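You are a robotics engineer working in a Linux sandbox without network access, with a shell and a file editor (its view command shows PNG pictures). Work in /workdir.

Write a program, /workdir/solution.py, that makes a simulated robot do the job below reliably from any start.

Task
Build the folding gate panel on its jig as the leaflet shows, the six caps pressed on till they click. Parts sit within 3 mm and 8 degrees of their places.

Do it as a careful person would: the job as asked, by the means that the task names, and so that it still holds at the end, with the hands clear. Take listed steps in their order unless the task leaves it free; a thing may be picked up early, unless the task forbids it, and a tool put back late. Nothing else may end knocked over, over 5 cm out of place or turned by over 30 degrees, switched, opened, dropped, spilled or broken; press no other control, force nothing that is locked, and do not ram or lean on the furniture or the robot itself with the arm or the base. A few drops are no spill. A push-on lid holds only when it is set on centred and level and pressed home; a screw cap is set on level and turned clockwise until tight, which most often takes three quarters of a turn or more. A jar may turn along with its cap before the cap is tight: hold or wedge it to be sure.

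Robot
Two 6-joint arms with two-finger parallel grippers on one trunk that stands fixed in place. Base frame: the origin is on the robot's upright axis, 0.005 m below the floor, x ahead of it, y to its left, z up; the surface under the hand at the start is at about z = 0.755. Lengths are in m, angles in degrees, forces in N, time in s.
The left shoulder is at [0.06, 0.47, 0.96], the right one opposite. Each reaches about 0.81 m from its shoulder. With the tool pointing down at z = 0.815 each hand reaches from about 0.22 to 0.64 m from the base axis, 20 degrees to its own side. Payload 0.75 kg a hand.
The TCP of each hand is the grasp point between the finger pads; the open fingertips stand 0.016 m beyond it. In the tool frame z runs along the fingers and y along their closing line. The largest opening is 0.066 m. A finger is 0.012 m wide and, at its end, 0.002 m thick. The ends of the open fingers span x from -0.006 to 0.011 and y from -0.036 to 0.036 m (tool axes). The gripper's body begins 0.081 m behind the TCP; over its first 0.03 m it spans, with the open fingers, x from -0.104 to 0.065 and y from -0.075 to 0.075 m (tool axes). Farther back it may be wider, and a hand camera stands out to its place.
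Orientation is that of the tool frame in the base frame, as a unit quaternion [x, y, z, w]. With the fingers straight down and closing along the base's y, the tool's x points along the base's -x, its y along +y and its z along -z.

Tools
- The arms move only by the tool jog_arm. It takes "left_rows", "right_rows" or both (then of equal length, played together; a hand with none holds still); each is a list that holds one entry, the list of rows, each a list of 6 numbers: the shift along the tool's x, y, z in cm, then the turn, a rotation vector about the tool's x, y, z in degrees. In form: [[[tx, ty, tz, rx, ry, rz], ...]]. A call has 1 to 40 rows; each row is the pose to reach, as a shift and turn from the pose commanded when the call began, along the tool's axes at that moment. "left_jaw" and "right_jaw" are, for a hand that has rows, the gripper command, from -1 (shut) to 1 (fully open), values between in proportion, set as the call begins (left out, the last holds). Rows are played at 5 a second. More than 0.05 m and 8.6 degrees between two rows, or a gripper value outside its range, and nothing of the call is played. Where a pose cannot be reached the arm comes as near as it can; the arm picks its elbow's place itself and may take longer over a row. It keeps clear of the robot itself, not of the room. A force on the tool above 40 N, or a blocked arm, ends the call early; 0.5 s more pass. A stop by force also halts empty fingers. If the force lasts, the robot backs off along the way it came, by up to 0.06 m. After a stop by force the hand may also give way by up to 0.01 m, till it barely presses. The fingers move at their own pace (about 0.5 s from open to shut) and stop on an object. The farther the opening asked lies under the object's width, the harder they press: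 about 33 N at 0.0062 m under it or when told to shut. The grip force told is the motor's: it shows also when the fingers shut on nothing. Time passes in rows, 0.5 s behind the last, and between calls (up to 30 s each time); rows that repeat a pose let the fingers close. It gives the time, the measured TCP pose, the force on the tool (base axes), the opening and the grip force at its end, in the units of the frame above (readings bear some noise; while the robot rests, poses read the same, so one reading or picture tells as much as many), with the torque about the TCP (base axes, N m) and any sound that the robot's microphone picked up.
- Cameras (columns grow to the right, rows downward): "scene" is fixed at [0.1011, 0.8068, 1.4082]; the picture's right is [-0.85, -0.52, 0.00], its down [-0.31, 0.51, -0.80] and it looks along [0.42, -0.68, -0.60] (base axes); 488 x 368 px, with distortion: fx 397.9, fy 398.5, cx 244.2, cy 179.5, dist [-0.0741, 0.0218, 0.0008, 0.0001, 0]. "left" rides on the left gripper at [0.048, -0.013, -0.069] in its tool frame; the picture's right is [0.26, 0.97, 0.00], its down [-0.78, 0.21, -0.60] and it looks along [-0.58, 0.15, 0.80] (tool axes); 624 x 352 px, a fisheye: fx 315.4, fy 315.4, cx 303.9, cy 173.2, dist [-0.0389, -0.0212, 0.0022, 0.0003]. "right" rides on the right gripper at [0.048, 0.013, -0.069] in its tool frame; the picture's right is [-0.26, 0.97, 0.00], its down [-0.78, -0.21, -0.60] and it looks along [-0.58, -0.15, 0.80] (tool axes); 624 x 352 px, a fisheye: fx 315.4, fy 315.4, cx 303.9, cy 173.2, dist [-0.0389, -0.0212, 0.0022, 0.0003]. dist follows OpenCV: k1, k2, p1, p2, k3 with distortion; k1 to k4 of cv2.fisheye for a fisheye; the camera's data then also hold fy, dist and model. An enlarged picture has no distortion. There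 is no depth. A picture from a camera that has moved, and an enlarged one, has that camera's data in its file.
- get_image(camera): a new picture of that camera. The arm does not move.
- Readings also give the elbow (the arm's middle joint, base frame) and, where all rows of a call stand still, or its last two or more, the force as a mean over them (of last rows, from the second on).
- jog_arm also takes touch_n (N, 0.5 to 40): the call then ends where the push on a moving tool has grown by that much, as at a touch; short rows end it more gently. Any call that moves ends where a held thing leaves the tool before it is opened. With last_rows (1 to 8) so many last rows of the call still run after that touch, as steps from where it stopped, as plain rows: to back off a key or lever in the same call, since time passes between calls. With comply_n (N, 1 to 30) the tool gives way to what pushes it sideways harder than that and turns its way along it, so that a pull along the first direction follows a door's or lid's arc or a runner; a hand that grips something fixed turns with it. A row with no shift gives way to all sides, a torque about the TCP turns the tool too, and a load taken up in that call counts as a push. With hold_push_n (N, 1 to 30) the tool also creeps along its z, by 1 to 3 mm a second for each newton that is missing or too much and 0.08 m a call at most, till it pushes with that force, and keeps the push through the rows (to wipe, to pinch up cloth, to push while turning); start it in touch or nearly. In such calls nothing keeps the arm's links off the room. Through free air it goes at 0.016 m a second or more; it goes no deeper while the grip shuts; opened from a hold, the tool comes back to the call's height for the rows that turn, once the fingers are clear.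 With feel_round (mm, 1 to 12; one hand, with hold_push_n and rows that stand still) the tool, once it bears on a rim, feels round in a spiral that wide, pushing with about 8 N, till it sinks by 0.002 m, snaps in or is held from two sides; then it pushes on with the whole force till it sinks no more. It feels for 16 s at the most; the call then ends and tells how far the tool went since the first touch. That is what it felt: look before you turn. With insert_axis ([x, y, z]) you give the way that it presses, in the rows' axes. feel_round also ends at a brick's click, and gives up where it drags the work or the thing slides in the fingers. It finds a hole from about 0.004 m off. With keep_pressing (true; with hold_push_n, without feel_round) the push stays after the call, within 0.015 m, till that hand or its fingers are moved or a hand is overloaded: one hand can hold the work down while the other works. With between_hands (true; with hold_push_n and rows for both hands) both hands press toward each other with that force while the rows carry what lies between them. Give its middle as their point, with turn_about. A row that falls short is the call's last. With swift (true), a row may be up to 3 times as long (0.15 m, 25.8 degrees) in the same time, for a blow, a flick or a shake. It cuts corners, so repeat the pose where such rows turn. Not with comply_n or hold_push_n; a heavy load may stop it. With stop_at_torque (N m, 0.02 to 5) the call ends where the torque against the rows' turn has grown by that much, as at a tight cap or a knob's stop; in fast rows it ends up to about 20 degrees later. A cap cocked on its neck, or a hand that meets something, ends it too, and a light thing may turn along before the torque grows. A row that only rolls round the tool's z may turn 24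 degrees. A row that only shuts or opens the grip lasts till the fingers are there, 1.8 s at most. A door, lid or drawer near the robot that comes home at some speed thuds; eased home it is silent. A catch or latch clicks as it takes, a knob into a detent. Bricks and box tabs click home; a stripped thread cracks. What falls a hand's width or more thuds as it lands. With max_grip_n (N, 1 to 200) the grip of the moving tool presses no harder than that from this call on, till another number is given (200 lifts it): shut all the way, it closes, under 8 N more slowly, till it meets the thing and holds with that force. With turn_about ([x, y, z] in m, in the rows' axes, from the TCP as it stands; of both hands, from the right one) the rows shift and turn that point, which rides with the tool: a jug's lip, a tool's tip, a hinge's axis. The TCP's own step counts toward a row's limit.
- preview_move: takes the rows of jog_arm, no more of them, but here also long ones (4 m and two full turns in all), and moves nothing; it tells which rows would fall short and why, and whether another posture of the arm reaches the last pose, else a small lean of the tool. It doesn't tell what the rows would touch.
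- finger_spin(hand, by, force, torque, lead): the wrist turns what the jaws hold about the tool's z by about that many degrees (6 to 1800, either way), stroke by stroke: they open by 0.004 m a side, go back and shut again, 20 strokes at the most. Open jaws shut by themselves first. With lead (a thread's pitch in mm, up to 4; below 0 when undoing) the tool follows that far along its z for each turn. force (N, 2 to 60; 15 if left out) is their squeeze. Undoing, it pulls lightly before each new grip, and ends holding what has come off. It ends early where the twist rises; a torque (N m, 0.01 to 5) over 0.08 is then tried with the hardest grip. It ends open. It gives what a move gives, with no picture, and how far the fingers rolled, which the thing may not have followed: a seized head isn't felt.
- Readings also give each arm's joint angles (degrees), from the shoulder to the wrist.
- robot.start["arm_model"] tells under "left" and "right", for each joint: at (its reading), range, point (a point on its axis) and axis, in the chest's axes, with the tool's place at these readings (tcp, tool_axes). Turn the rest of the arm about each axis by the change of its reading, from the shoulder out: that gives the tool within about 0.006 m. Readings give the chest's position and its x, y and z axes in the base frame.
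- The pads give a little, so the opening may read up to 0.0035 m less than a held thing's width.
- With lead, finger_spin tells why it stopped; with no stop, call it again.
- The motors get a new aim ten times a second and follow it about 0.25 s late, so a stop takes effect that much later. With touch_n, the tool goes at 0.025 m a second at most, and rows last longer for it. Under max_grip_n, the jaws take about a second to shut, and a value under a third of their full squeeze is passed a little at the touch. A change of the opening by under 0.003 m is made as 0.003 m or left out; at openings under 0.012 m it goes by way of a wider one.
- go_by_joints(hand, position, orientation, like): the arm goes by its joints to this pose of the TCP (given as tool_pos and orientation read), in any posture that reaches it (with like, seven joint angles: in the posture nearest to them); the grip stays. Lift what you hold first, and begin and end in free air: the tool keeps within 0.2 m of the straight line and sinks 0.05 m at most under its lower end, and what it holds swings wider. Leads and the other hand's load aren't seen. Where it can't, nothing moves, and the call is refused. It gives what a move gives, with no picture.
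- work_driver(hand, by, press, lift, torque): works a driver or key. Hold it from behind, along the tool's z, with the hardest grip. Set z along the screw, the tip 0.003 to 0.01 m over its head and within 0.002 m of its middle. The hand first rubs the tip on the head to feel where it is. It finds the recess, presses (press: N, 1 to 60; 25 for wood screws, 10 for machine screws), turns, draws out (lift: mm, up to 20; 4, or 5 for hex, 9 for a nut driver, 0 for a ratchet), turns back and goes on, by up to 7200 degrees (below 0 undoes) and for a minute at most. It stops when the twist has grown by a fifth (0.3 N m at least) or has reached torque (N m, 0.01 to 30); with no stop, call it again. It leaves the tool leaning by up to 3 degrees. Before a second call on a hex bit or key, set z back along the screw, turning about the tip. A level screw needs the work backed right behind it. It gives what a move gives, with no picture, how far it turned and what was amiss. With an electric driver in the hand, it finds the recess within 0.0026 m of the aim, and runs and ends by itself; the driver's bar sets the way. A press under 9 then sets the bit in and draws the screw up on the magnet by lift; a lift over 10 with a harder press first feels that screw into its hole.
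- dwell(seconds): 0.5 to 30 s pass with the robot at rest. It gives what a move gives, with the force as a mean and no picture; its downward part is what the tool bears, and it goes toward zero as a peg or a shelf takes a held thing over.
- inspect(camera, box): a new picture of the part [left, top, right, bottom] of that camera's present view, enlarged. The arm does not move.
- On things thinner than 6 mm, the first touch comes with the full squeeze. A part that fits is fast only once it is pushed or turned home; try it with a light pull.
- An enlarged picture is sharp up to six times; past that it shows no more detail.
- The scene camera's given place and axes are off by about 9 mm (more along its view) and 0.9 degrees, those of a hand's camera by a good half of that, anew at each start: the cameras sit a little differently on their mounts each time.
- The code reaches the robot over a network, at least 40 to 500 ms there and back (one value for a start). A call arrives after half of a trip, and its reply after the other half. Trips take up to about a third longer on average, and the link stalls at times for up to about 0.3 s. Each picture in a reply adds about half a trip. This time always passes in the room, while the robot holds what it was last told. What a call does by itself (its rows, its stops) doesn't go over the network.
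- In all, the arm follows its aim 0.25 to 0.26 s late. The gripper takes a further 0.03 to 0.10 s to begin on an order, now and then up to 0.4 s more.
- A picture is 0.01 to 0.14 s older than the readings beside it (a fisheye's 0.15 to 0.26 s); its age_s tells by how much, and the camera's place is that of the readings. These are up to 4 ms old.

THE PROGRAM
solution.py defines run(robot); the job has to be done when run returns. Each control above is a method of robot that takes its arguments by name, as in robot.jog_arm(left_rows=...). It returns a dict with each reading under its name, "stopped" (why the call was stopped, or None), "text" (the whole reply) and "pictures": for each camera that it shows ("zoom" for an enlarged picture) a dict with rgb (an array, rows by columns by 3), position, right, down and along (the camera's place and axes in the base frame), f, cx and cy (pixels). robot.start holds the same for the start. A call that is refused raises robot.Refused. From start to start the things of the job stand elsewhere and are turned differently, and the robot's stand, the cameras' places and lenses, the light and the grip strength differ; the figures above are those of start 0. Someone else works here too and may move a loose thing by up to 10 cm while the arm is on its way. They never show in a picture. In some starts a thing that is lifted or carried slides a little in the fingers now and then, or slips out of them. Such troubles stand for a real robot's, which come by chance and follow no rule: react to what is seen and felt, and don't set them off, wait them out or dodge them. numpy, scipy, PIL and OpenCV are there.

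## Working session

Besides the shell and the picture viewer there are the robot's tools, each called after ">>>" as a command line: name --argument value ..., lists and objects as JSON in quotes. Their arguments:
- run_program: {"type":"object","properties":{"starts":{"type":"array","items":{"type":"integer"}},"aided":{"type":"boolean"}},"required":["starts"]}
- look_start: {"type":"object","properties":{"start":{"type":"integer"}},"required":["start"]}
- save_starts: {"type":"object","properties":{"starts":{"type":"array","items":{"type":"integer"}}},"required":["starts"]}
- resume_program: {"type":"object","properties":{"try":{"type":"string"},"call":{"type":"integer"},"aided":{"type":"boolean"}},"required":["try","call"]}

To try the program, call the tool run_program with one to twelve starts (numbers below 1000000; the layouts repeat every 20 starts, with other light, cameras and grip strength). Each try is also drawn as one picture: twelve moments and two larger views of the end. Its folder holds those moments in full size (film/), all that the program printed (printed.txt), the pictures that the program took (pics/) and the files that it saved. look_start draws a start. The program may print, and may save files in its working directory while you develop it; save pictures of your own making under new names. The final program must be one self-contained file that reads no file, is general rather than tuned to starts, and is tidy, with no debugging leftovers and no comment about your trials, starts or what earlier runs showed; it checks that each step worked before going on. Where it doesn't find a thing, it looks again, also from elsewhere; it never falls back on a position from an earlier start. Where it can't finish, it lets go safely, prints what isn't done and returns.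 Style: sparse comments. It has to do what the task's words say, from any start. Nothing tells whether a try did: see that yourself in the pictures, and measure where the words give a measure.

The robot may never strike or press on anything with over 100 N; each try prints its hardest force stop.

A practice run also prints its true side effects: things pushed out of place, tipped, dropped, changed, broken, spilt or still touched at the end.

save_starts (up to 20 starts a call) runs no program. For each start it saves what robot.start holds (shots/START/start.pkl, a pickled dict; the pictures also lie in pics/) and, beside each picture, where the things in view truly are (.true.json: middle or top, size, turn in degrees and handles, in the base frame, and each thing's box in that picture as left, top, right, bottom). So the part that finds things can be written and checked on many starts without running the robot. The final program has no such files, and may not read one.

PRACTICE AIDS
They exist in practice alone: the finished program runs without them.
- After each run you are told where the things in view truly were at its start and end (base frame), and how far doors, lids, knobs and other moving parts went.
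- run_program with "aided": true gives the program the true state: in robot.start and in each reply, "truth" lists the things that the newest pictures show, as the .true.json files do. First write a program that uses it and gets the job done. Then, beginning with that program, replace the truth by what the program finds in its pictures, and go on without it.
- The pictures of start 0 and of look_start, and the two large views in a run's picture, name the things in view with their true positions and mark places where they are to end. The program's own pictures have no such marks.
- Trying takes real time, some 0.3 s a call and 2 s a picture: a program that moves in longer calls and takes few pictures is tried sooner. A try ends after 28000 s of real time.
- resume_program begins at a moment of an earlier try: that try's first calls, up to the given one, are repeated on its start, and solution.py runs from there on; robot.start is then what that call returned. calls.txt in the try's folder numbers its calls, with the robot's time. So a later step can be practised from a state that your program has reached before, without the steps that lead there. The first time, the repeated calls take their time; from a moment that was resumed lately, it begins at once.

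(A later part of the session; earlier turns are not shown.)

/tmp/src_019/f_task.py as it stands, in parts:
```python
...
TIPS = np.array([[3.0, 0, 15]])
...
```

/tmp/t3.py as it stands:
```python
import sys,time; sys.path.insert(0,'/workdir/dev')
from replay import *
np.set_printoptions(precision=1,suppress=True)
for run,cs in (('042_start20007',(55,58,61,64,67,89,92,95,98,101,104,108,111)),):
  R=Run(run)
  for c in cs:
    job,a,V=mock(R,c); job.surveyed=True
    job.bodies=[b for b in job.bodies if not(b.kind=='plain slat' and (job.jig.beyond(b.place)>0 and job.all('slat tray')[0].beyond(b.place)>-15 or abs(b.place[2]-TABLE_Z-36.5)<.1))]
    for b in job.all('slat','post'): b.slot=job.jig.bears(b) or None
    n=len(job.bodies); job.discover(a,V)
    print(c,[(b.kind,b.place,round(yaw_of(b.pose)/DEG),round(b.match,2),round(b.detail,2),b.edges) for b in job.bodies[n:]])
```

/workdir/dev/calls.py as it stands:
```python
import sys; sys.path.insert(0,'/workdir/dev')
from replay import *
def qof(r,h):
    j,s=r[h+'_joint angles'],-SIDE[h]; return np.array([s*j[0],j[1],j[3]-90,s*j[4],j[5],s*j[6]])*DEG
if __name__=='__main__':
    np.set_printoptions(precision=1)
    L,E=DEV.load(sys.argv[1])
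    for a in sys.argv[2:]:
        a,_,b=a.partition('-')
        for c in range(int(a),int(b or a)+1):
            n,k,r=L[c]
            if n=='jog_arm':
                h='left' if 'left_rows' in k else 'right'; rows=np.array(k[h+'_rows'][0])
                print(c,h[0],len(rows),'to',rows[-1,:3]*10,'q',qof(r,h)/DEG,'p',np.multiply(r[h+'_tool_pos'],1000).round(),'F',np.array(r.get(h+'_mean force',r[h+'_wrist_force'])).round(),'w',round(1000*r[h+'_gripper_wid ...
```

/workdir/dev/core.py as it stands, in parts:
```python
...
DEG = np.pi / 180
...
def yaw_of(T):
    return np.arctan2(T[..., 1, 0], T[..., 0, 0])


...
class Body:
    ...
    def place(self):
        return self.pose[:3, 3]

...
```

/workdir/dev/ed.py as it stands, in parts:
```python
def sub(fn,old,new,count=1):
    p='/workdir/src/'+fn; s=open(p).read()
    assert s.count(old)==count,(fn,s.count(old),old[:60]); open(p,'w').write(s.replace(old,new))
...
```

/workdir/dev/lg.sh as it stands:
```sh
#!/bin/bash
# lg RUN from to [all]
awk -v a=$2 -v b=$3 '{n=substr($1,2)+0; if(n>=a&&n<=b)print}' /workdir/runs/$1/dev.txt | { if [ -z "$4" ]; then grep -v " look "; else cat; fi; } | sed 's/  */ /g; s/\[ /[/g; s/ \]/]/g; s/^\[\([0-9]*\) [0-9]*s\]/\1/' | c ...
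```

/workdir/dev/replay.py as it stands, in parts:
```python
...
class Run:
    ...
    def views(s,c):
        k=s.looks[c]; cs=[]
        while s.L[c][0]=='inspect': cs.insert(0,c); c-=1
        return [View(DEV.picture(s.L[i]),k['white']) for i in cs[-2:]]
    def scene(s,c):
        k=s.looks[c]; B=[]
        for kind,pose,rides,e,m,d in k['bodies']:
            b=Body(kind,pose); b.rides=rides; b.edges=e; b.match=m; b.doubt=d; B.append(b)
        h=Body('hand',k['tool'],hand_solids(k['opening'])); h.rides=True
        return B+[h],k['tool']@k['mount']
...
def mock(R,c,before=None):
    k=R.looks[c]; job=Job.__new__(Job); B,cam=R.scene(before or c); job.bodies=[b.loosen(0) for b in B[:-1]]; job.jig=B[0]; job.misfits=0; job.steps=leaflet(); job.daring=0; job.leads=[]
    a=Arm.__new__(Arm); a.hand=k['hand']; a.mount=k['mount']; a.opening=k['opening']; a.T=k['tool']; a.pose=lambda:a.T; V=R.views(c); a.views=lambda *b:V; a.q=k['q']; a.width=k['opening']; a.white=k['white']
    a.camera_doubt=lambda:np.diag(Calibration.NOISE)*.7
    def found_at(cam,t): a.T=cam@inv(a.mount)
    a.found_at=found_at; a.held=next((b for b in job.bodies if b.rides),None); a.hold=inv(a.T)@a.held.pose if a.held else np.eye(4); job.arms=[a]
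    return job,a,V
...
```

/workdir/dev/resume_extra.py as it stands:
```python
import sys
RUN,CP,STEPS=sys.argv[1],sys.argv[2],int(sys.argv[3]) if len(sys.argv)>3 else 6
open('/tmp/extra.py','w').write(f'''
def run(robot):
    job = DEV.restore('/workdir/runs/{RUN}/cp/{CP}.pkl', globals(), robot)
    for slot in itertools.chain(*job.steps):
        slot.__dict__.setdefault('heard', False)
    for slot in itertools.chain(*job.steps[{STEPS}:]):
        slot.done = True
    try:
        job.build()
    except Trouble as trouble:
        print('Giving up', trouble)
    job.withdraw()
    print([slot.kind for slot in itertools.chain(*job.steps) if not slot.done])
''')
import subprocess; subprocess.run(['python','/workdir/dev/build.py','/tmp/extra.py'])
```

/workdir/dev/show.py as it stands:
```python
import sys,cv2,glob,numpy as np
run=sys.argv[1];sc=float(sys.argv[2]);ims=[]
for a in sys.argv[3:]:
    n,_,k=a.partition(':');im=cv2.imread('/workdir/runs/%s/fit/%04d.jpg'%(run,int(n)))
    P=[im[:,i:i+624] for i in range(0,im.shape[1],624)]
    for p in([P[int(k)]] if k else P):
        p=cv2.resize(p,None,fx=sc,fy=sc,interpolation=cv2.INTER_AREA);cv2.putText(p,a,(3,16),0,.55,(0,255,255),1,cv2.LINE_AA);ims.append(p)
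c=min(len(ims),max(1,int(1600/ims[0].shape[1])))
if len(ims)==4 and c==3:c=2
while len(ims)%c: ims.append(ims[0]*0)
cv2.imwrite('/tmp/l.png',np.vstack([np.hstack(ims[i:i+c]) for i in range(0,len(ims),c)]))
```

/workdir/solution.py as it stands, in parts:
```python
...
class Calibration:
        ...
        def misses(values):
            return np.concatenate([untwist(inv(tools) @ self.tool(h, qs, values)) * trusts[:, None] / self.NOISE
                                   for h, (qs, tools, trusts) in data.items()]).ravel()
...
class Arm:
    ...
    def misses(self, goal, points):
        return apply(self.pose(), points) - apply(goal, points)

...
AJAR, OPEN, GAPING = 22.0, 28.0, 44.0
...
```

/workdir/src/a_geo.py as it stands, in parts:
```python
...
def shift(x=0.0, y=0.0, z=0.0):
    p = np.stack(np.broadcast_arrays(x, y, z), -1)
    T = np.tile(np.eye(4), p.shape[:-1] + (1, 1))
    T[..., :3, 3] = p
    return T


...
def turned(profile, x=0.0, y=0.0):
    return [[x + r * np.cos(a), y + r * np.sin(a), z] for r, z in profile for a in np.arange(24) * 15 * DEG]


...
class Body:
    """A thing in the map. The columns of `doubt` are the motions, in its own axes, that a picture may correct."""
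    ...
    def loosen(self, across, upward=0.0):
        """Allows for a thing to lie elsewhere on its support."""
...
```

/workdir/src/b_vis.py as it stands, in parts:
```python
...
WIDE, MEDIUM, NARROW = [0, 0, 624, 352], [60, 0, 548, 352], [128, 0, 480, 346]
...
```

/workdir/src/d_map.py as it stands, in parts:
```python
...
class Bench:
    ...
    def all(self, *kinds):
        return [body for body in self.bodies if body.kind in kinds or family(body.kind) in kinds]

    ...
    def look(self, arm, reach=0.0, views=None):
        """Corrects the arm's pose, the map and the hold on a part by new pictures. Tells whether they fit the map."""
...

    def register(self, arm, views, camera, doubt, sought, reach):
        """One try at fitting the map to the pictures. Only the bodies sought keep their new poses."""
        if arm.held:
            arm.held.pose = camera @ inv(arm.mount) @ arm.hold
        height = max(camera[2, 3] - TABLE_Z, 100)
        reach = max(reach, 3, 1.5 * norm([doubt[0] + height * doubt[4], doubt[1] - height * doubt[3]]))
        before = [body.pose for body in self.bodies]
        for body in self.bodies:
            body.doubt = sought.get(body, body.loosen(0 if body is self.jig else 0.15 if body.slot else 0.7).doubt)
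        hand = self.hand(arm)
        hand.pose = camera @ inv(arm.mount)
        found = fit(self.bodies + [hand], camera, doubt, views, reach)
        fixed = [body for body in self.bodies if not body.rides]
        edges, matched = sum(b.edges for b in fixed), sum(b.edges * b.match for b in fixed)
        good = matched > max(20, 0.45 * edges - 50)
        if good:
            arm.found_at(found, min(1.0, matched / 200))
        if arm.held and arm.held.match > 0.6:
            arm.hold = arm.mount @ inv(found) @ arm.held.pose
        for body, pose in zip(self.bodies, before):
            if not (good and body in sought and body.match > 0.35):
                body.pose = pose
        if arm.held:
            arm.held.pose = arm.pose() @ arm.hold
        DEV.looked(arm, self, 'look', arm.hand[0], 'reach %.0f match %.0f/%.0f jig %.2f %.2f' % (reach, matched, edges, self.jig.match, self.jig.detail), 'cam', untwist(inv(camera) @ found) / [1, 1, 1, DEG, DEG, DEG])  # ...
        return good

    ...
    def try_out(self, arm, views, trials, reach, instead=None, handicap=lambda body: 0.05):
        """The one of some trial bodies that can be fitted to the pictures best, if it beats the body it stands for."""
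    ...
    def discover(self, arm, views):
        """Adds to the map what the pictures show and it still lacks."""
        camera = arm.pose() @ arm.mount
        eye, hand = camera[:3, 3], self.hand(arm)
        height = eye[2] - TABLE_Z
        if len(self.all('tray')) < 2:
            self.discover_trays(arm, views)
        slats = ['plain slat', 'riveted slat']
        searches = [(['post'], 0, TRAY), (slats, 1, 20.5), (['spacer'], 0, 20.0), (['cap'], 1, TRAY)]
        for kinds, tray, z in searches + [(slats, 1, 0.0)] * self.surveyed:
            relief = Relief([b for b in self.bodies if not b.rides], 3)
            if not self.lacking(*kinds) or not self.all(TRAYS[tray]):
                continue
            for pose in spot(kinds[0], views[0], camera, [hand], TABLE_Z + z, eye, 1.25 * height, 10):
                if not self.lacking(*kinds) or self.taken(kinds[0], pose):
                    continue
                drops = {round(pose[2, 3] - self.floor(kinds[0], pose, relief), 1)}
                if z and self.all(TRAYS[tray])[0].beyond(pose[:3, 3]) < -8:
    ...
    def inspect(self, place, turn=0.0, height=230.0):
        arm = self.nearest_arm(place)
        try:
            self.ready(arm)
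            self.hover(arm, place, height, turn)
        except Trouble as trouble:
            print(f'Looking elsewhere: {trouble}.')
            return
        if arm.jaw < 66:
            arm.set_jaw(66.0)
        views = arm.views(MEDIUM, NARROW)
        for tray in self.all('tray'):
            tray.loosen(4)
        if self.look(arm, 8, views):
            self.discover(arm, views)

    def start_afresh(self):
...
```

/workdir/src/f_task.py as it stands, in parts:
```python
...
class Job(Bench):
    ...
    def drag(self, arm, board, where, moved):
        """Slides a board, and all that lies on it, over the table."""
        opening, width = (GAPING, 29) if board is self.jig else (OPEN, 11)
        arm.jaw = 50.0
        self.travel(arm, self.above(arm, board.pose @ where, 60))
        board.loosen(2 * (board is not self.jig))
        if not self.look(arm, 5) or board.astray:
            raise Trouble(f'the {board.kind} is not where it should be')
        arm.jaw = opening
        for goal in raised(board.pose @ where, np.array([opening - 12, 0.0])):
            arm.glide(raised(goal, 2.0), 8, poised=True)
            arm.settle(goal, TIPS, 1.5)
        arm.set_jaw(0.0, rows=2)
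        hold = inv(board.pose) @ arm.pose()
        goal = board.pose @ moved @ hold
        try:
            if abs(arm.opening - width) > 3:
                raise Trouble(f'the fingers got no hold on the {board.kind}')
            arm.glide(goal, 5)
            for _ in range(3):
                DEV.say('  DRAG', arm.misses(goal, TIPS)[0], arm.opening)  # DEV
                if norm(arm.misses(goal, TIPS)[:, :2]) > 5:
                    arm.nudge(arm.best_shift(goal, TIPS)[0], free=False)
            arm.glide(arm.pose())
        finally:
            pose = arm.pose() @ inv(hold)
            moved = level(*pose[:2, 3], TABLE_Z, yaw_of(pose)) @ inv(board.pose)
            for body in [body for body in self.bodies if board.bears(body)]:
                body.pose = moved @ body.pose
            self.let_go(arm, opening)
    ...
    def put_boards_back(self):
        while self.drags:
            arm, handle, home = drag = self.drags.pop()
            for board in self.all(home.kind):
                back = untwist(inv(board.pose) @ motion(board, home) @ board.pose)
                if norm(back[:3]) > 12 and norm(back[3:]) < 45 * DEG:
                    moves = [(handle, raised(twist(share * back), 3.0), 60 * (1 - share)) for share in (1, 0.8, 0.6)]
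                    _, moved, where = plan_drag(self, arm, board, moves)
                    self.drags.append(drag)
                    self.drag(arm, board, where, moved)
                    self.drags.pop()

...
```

```bash
cd /workdir && python - <<'EOF'
import sys; sys.path.insert(0,'/workdir/dev')
from ed import *
sub('d_map.py',"in searches + [(slats, 1, 0.0)] * self.surveyed:","in [(slats, 1, 0.0)] * self.surveyed + searches:")
EOF
python dev/build.py core; python /tmp/t3.py | sed 's/np.float[0-9]*//g; s/array//g' | head -6; python dev/resume_extra.py 041_start20007 530 4; cat > /tmp/t4.py <<'EOF'
import sys; sys.path.insert(0,'/workdir/dev')
from replay import *
np.set_printoptions(precision=1,suppress=True)
R=Run('042_start20007')
for c in sorted(R.looks)[:1]+[55,89]+sorted(R.looks)[-5:]:
    B,_=R.scene(c); print(c,[(b.kind,b.place[:2],round(yaw_of(b.pose)/DEG)) for b in B if b.kind in('jig','slat tray')])
EOF
python /tmp/t4.py
```

```text
55 [('plain slat', ([ 601.1, -657.5,  755. ]), 57, (0.91), (0.81), 226)]
58 [('plain slat', ([ 601.1, -656.9,  755. ]), 57, (0.96), (0.92), 274)]
61 [('plain slat', ([ 601.2, -656.7,  755. ]), 57, (0.93), (0.73), 309)]
64 [('plain slat', ([ 601. , -656.9,  755. ]), 57, (0.96), (0.96), 279)]
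67 [('plain slat', ([ 601.2, -656.7,  755. ]), 57, (0.94), (0.77), 309)]
89 [('plain slat', ([ 599.3, -656. ,  755. ]), 56, (0.91), (0.77), 89)]
3 [('jig', array([ 645.8, -494.6]), 60), ('slat tray', array([ 477. , -725.5]), -126)]
55 [('jig', array([ 645.8, -494.6]), 60), ('slat tray', array([ 447.1, -746.1]), -133)]
89 [('jig', array([ 655.5, -456.7]), 65), ('slat tray', array([ 446.6, -745.9]), -133)]
958 [('jig', array([ 655.5, -456.7]), 65), ('slat tray', array([ 444. , -742.7]), -134)]
961 [('jig', array([ 655.5, -456.7]), 65), ('slat tray', array([ 444. , -742.7]), -134)]
981 [('jig', array([ 641.4, -512.3]), 59), ('slat tray', array([ 444.3, -743.9]), -134)]
984 [('jig', array([ 641.4, -512.3]), 59), ('slat tray', array([ 444.3, -743.9]), -134)]
1001 [('jig', array([ 666.7, -505.2]), 51), ('slat tray', array([ 444.6, -743.7]), -134)]
```

```bash
cd /workdir && python - <<'EOF'
import sys; sys.path.insert(0,'/workdir/dev')
from ed import *
F='f_task.py'
sub(F,"opening, width = (GAPING, 29) if board is self.jig else (OPEN, 11)","opening, width, within = (GAPING, 29, 12) if board is self.jig else (OPEN, 11, 5)")
sub(F,"if norm(arm.misses(goal, TIPS)[:, :2]) > 5:","if norm(arm.misses(goal, TIPS)[:, :2]) > within:")
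sub(F,"for share in (1, 0.8, 0.6)]","for share in (1, 0.7, 0.4)]")
EOF
python dev/resume_extra.py 041_start20007 530 4; python dev/undef.py solution.py
```

```text
unused [] []
```

>>> resume_program --try "041_start20007" --call 530 --aided true

```text
start 20007: the program ran to its end; ended at 1357 s after 211 calls; force stops 0; side effects: none; picture: runs/043_start20007/film.png
truly, at the start (base frame, m): gate jig middle [0.667, -0.487, 0.77], turned -124.0 degrees; gate post middle [0.814, -0.217, 0.786], turned -118.0 degrees; gate post middle [0.836, -0.175, 0.786], turned -118.0 degrees; gate post middle [0.859, -0.133, 0.786], turned -118.0 degrees; riveted slat middle [0.511, -0.682, 0.786], turned -124.0 degrees; plain slat middle [0.534, -0.648, 0.783], turned -124.0 degrees; riveted slat middle [0.465, -0.749, 0.786], turned -124.0 degrees; plain slat middle [0.488, -0.715, 0.783], turned -124.0 degrees; brass spacer middle [0.706, -0.228, 0.782], turned -118.0 degrees; brass spacer middle [0.759, -0.256, 0.782], turned -118.0 degrees; brass spacer middle [0.812, -0.285, 0.782], turned -118.0 degrees; brass spacer middle [0.865, -0.313, 0.782], turned -118.0 degrees; press cap middle [0.347, -0.737, 0.777], turned -34.0 degrees; press cap middle [0.376, -0.636, 0.766], turned 85.0 degrees; press cap middle [0.394, -0.752, 0.777], turned -171.0 degrees; press cap middle [0.44, -0.813, 0.777], turned -14.0 degrees
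truly, at the end (base frame, m): gate jig middle [0.642, -0.483, 0.77], turned -118.0 degrees; gate post middle [0.7, -0.373, 0.789], turned -118.0 degrees; gate post middle [0.642, -0.483, 0.789], turned -118.0 degrees; gate post middle [0.584, -0.593, 0.789], turned -118.0 degrees; riveted slat middle [0.612, -0.538, 0.793], turned -154.0 degrees; plain slat middle [0.612, -0.538, 0.794], turned -81.0 degrees; riveted slat middle [0.67, -0.428, 0.793], turned 26.0 degrees; plain slat middle [0.67, -0.428, 0.794], turned 99.0 degrees; brass spacer middle [0.509, -0.554, 0.79], turned -162.0 degrees; brass spacer middle [0.812, -0.285, 0.782], turned -118.0 degrees; brass spacer middle [0.865, -0.313, 0.782], turned -118.0 degrees; press cap middle [0.336, -0.74, 0.777], turned -44.0 degrees; press cap middle [0.374, -0.635, 0.766], turned 84.0 degrees; press cap middle [0.38, -0.764, 0.777], turned 179.0 degrees; press cap middle [0.414, -0.831, 0.777], turned -24.0 degrees; press cap middle [0.457, -0.857, 0.777], turned -44.0 degrees
Trying again: the fingers do not get round the plain slat.
Trying again: no arm can bring a plain slat to its place.
While withdrawing: the fingers got no hold on the slat tray.
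While withdrawing: the fingers got no hold on the slat tray.
While withdrawing: the fingers got no hold on the slat tray.
While withdrawing: the fingers got no hold on the slat tray.
[]
real 669 s cpu 14 s
```

```bash
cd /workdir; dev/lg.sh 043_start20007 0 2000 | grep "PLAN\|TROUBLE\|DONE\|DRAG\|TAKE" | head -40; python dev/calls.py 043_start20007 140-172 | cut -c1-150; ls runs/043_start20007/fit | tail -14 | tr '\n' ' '
```

```text
0 PLAN plain slat right tilt 10 off 38 cost 10.03 
11 TAKE miss [4.45 -1.01 13.12] push 6.81 lift 4.69
19 TAKE miss [2.53 -0.79 12.79] push 10.15 lift 4.69
31 TAKE miss [4.44 -2.68 13.2] push 6.74 lift 4.69
31 TROUBLE the fingers do not get round the plain slat
34 TROUBLE no arm can bring a plain slat to its place
39 PLAN shift slat tray 1.05 [28.58 -7.7 -0.12] by [-70. 60. 10.5]
51 DRAG [3.26 6.95 0.02] 9.6
52 DRAG [-0.65 -0.71 0.01] 9.6
52 DRAG [-0.65 -0.71 0.01] 9.6
61 TROUBLE no arm can bring a plain slat to its place
64 TROUBLE no arm can bring a plain slat to its place
67 PLAN shift jig 1.99 [23.87 29.11 0.11] by [125. 104. 14.5]
76 DRAG [9.33 -30.21 -0.25] 29.6
77 DRAG [3.59 -18.02 -0.14] 29.6
78 DRAG [-7.22 18.96 -0.63] 29.6
88 PLAN plain slat right tilt 27 off 3 cost 7.74 
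101 TAKE miss [2.35 -0.53 0.83] push 0.84 lift 4.68
126 DONE plain slat ((-1, 1), (0, -1))
126 PLAN shift jig 1.37 [-38.45 -43.96 -0.09] by [125. 104. 14.5]
138 DRAG [-13.38 38.85 -2.5] 30.0
139 DRAG [-0.42 3.63 -2.25] 30.0
139 DRAG [-0.42 3.63 -2.25] 30.0
148 PLAN shift slat tray 0.27 [-24.8 6.8 0.08] by [-70. 60. 10.5]
164 PLAN shift slat tray 0.65 [-20.96 6.14 0.12] by [-70. 60. 10.5]
179 PLAN shift slat tray 0.83 [-17.42 3.85 0.13] by [-70. 60. 10.5]
195 PLAN shift slat tray 0.79 [-17.46 -3.01 0.13] by [-70. 60. 10.5]
140 r 5 to [-19.9 -21.   -7. ] q [  23.6   44.2  -11.3  -32.4   42.7 -110.9] p [ 607. -310.  795.] F [11.  9. -5.] w 30 []
141 r 4 to [ 0. -0.  0.] q [  22.7   44.2  -11.3  -32.6   42.7 -112.4] p [ 610. -320.  796.] F [12.  6. -5.] w 44 []
142 r 11 to [ 26.9  -0.4 -43.7] q [  22.3   39.6  -12.2  -30.2   48.1 -116. ] p [ 609. -326.  840.] F [ 0.  0. -7.] w 44 []
143 r 3 to [0. 0. 0.] q [  22.3   39.5  -12.2  -30.2   48.1 -115.8] p [ 609. -326.  840.] F [ 1.  0. -7.] w 50 []
144 r 7 to [ 16.5   2.1 -29.3] q [  22.3   36.6  -13.9  -28.4   52.2 -118.5] p [ 609. -326.  874.] F [ 1.  0. -7.] w 50 []
145 r 9 to [ 44.3 132.9   0.4] q [   5.1   20.2   10.5  -24.2   26.8 -148.7] p [ 590. -460.  906.] F [13.  2. -3.] w 50 []
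146 r 3 to [0. 0. 0.] q [   5.1   20.1   10.7  -24.2   26.6 -148.7] p [ 590. -460.  906.] F [12.  2. -3.] w 66 []
149 r 27 to [-33.5 154.9  50.5] q [-16.1  31.   -4.9   0.2  47.9 -30.2] p [ 569. -616.  862.] F [-6.  2.  2.] w 50 []
150 r 26 to [ 74.5 -87.   18.6] q [-36.1  42.5 -19.1  23.2  68.1  84.5] p [ 525. -719.  835.] F [-9.  7.  1.] w 50 []
153 r 9 to [-10.7   0.1  37.7] q [-35.7  45.5 -17.7  23.6  63.1  83.1] p [ 528. -718.  802.] F [ 2. -2.  4.] w 28 []
154 r 5 to [-0.7  0.2  3.6] q [-35.7  45.8 -17.7  23.6  62.8  82.9] p [ 528. -718.  798.] F [ 2. -2.  4.] w 28 ['nudge']
155 r 6 to [-4.9  6.4  8.6] q [-35.7  47.1 -18.3  24.3  62.   81.4] p [ 531. -720.  790.] F [-12.   8.   8.] w 27 []
156 r 4 to [-0. -0. -0.] q [-35.8  47.5 -18.4  24.3  61.7  81.3] p [ 531. -720.  787.] F [-8.  5.  5.] w 0 []
157 r 4 to [-0.  0.  0.] q [-35.7  47.5 -18.5  24.3  61.7  81.3] p [ 531. -720.  787.] F [-3.  2.  5.] w 27 []
158 r 12 to [ 23.8   8.3 -62.3] q [-35.7  43.2 -20.3  23.1  66.2  84.4] p [ 535. -723.  835.] F [ 3. -2. -7.] w 28 []
159 r 3 to [-0. -0.  0.] q [-35.7  43.2 -20.4  22.9  66.5  84.6] p [ 535. -723.  835.] F [ 1. -0. -7.] w 50 []
160 r 7 to [  9.9   0.7 -27.1] q [-35.7  40.8 -22.   22.2  69.8  86.5] p [ 535. -724.  864.] F [ 3. -1. -6.] w 50 []
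161 r 15 to [ -51.3 -126.5  -59.1] q [-37.2   0.1  38.8  20.7  18.5 145.3] p [ 395. -697.  907.] F [ 8. -6. -2.] w 50 []
162 r 3 to [ 0.  0. -0.] q [-37.2   0.1  38.9  20.4  18.3 145.8] p [ 395. -697.  907.] F [ 8. -7. -2.] w 66 []
165 r 15 to [ 74.  -32.7 134.6] q [-35.8  42.3 -19.9  22.7  67.4  87.7] p [ 531. -722.  841.] F [-13.   9.   1.] w 50 []
168 r 10 to [-15.2  -5.3  43.5] q [-35.5  45.9 -17.8  23.9  62.3  84.6] p [ 531. -718.  798.] F [ 1. -2.  4.] w 28 []
169 r 6 to [-5.5  6.5  8.9] q [-35.6  47.4 -18.   24.5  61.   83.3] p [ 532. -719.  786.] F [-7.  5.  4.] w 28 []
170 r 5 to [-0.2  0.8  3. ] q [-35.7  47.6 -18.3  24.6  61.1  83.1] p [ 533. -720.  785.] F [-17.  12.  10.] w 27 ['nudge']
171 r 4 to [0. 0. 0.] q [-35.7  48.2 -18.6  24.6  61.   83.2] p [ 533. -720.  781.] F [-12.   8.   5.] w 0 []
172 r 4 to [ 0.  0. -0.] q [-35.7  48.2 -18.6  24.6  60.8  83.3] p [ 533. -720.  781.] F [-5.  4.  4.] w 28 []
0110.jpg 0113.jpg 0121.jpg 0126.jpg 0130.jpg 0148.jpg 0152.jpg 0164.jpg 0167.jpg 0179.jpg 0182.jpg 0195.jpg 0198.jpg 0210.jpg 
```

```bash
cd /workdir && python dev/show.py 043_start20007 0.62 152 167 && dev/lg.sh 043_start20007 148 168 all | grep look
```

```text
148 look r reach 8 match 1451/1616 jig 0.89 0.80 cam [0.42 -6.29 1.3 -0.77 -0.18 -1.11]
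152 look r reach 5 match 536/749 jig 0.65 0.45 cam [-0.86 0.92 4.68 0.27 -0.38 -0.25]
164 look r reach 8 match 594/1299 jig 0.73 0.56 cam [-1.37 1.18 -0.99 -0. -0.17 -0.13]
167 look r reach 5 match 536/755 jig 0.61 0.42 cam [2. 1.08 1.74 -0.13 -0. 0.19]
167 look r reach 5 match 542/757 jig 0.64 0.44 cam [0.38 -0.42 -0.28 0.02 -0.13 0.05]
```

View /tmp/l.png

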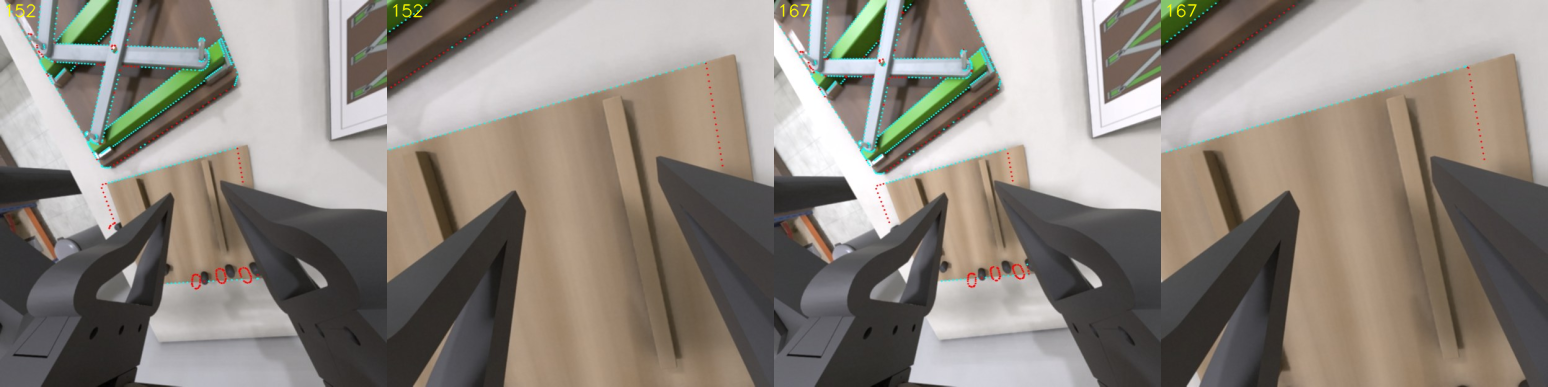

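```bash
cd /workdir && python - <<'EOF'
import sys; sys.path.insert(0,'/workdir/dev')
from ed import *
sub('d_map.py','''        for tray in self.all('tray'):
            tray.loosen(4)
        if self.look(arm, 8, views):
            self.discover(arm, views)
''','''        if self.look_over(arm, views):
            self.discover(arm, views)
''')
sub('d_map.py','''    def register(self, arm, views''','''    def look_over(self, arm, views):
        """A look that allows for the trays to have been pushed."""
        trays = [tray.loosen(4) for tray in self.all('tray')]
        good = self.look(arm, 8, views)
        for tray in trays:
            if good and tray.edges > 80 and tray.match < 0.8:
                trials = [Body(tray.kind, tray.pose @ shift(*aside)).loosen(5) for aside in turned([(18, 0)])[::4]]
                best = self.try_out(arm, views, trials, 15, tray, lambda body: 0.12)
                if best and best.edges > 80:
                    tray.pose, tray.match = best.pose, best.match
        return good

    def register(self, arm, views''')
sub('f_task.py','''        board.loosen(2 * (board is not self.jig))
        if not self.look(arm, 5) or board.astray:
''','''        if not self.look_over(arm, arm.views(WIDE, NARROW)) or board.astray:
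''')
EOF
python dev/build.py core; grep -n "def quality" -A3 src/a_geo.py; cat > /tmp/t4.py <<'EOF'
import sys,time; sys.path.insert(0,'/workdir/dev')
from replay import *
np.set_printoptions(precision=1,suppress=True)
R=Run('043_start20007')
for c in (148,152,164,167,179):
    job,a,V=mock(R,c); t=time.time(); job.look_over(a,V); print(c,[(b.kind,b.place[:2],round(b.match,2),b.edges) for b in job.all('tray')],round(time.time()-t,1))
EOF
python /tmp/t4.py | sed 's/np.float[0-9]*//g; s/array//g' | grep -v " look "
```

```text
278:    def quality(self):
279-        return (self.match + self.detail) / 2
280-
281-    @property
148 [('post tray', ([ 828.9, -213.1]), (0.95), 74), ('slat tray', ([ 456. , -739.8]), (0.93), 14)] 0.1
[-1 0s]   retry 0.74 0.60 0.94 0.6 0 [ 7.5 -6.6  0. ]
152 [('post tray', ([ 829. , -213.2]), (0.0), 0), ('slat tray', ([ 459.6, -742.6]), (0.74), 145)] 0.2
[-1 0s]   retry 0.50 0.30 0.99 0.8 1 [ 18.3 -17.2   0. ]
164 [('post tray', ([ 829. , -213.2]), (0.0), 0), ('slat tray', ([ 476.1, -753.8]), (0.99), 205)] 0.2
[-1 0s]   retry 0.74 0.60 0.91 0.6 1 [ 15.5 -14.4   0. ]
167 [('post tray', ([ 829. , -213.2]), (0.0), 0), ('slat tray', ([ 462.4, -737.8]), (0.74), 144)] 0.2
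[-1 0s]   retry 0.50 0.30 0.99 0.8 1 [ 19.3 -18.4   0. ]
179 [('post tray', ([ 829. , -213.2]), (0.0), 0), ('slat tray', ([ 481.8, -754.6]), (0.99), 206)] 0.2
```

```bash
cd /workdir && python - <<'EOF'
import sys; sys.path.insert(0,'/workdir/dev')
from ed import *
sub('d_map.py',"trials, 15, tray, lambda body: 0.12)","trials, 15, tray)")
EOF
python dev/build.py dev; python dev/undef.py solution.py; rm -rf /tmp/src_044; cp -r src /tmp/src_044
```

```text
unused [] []
```

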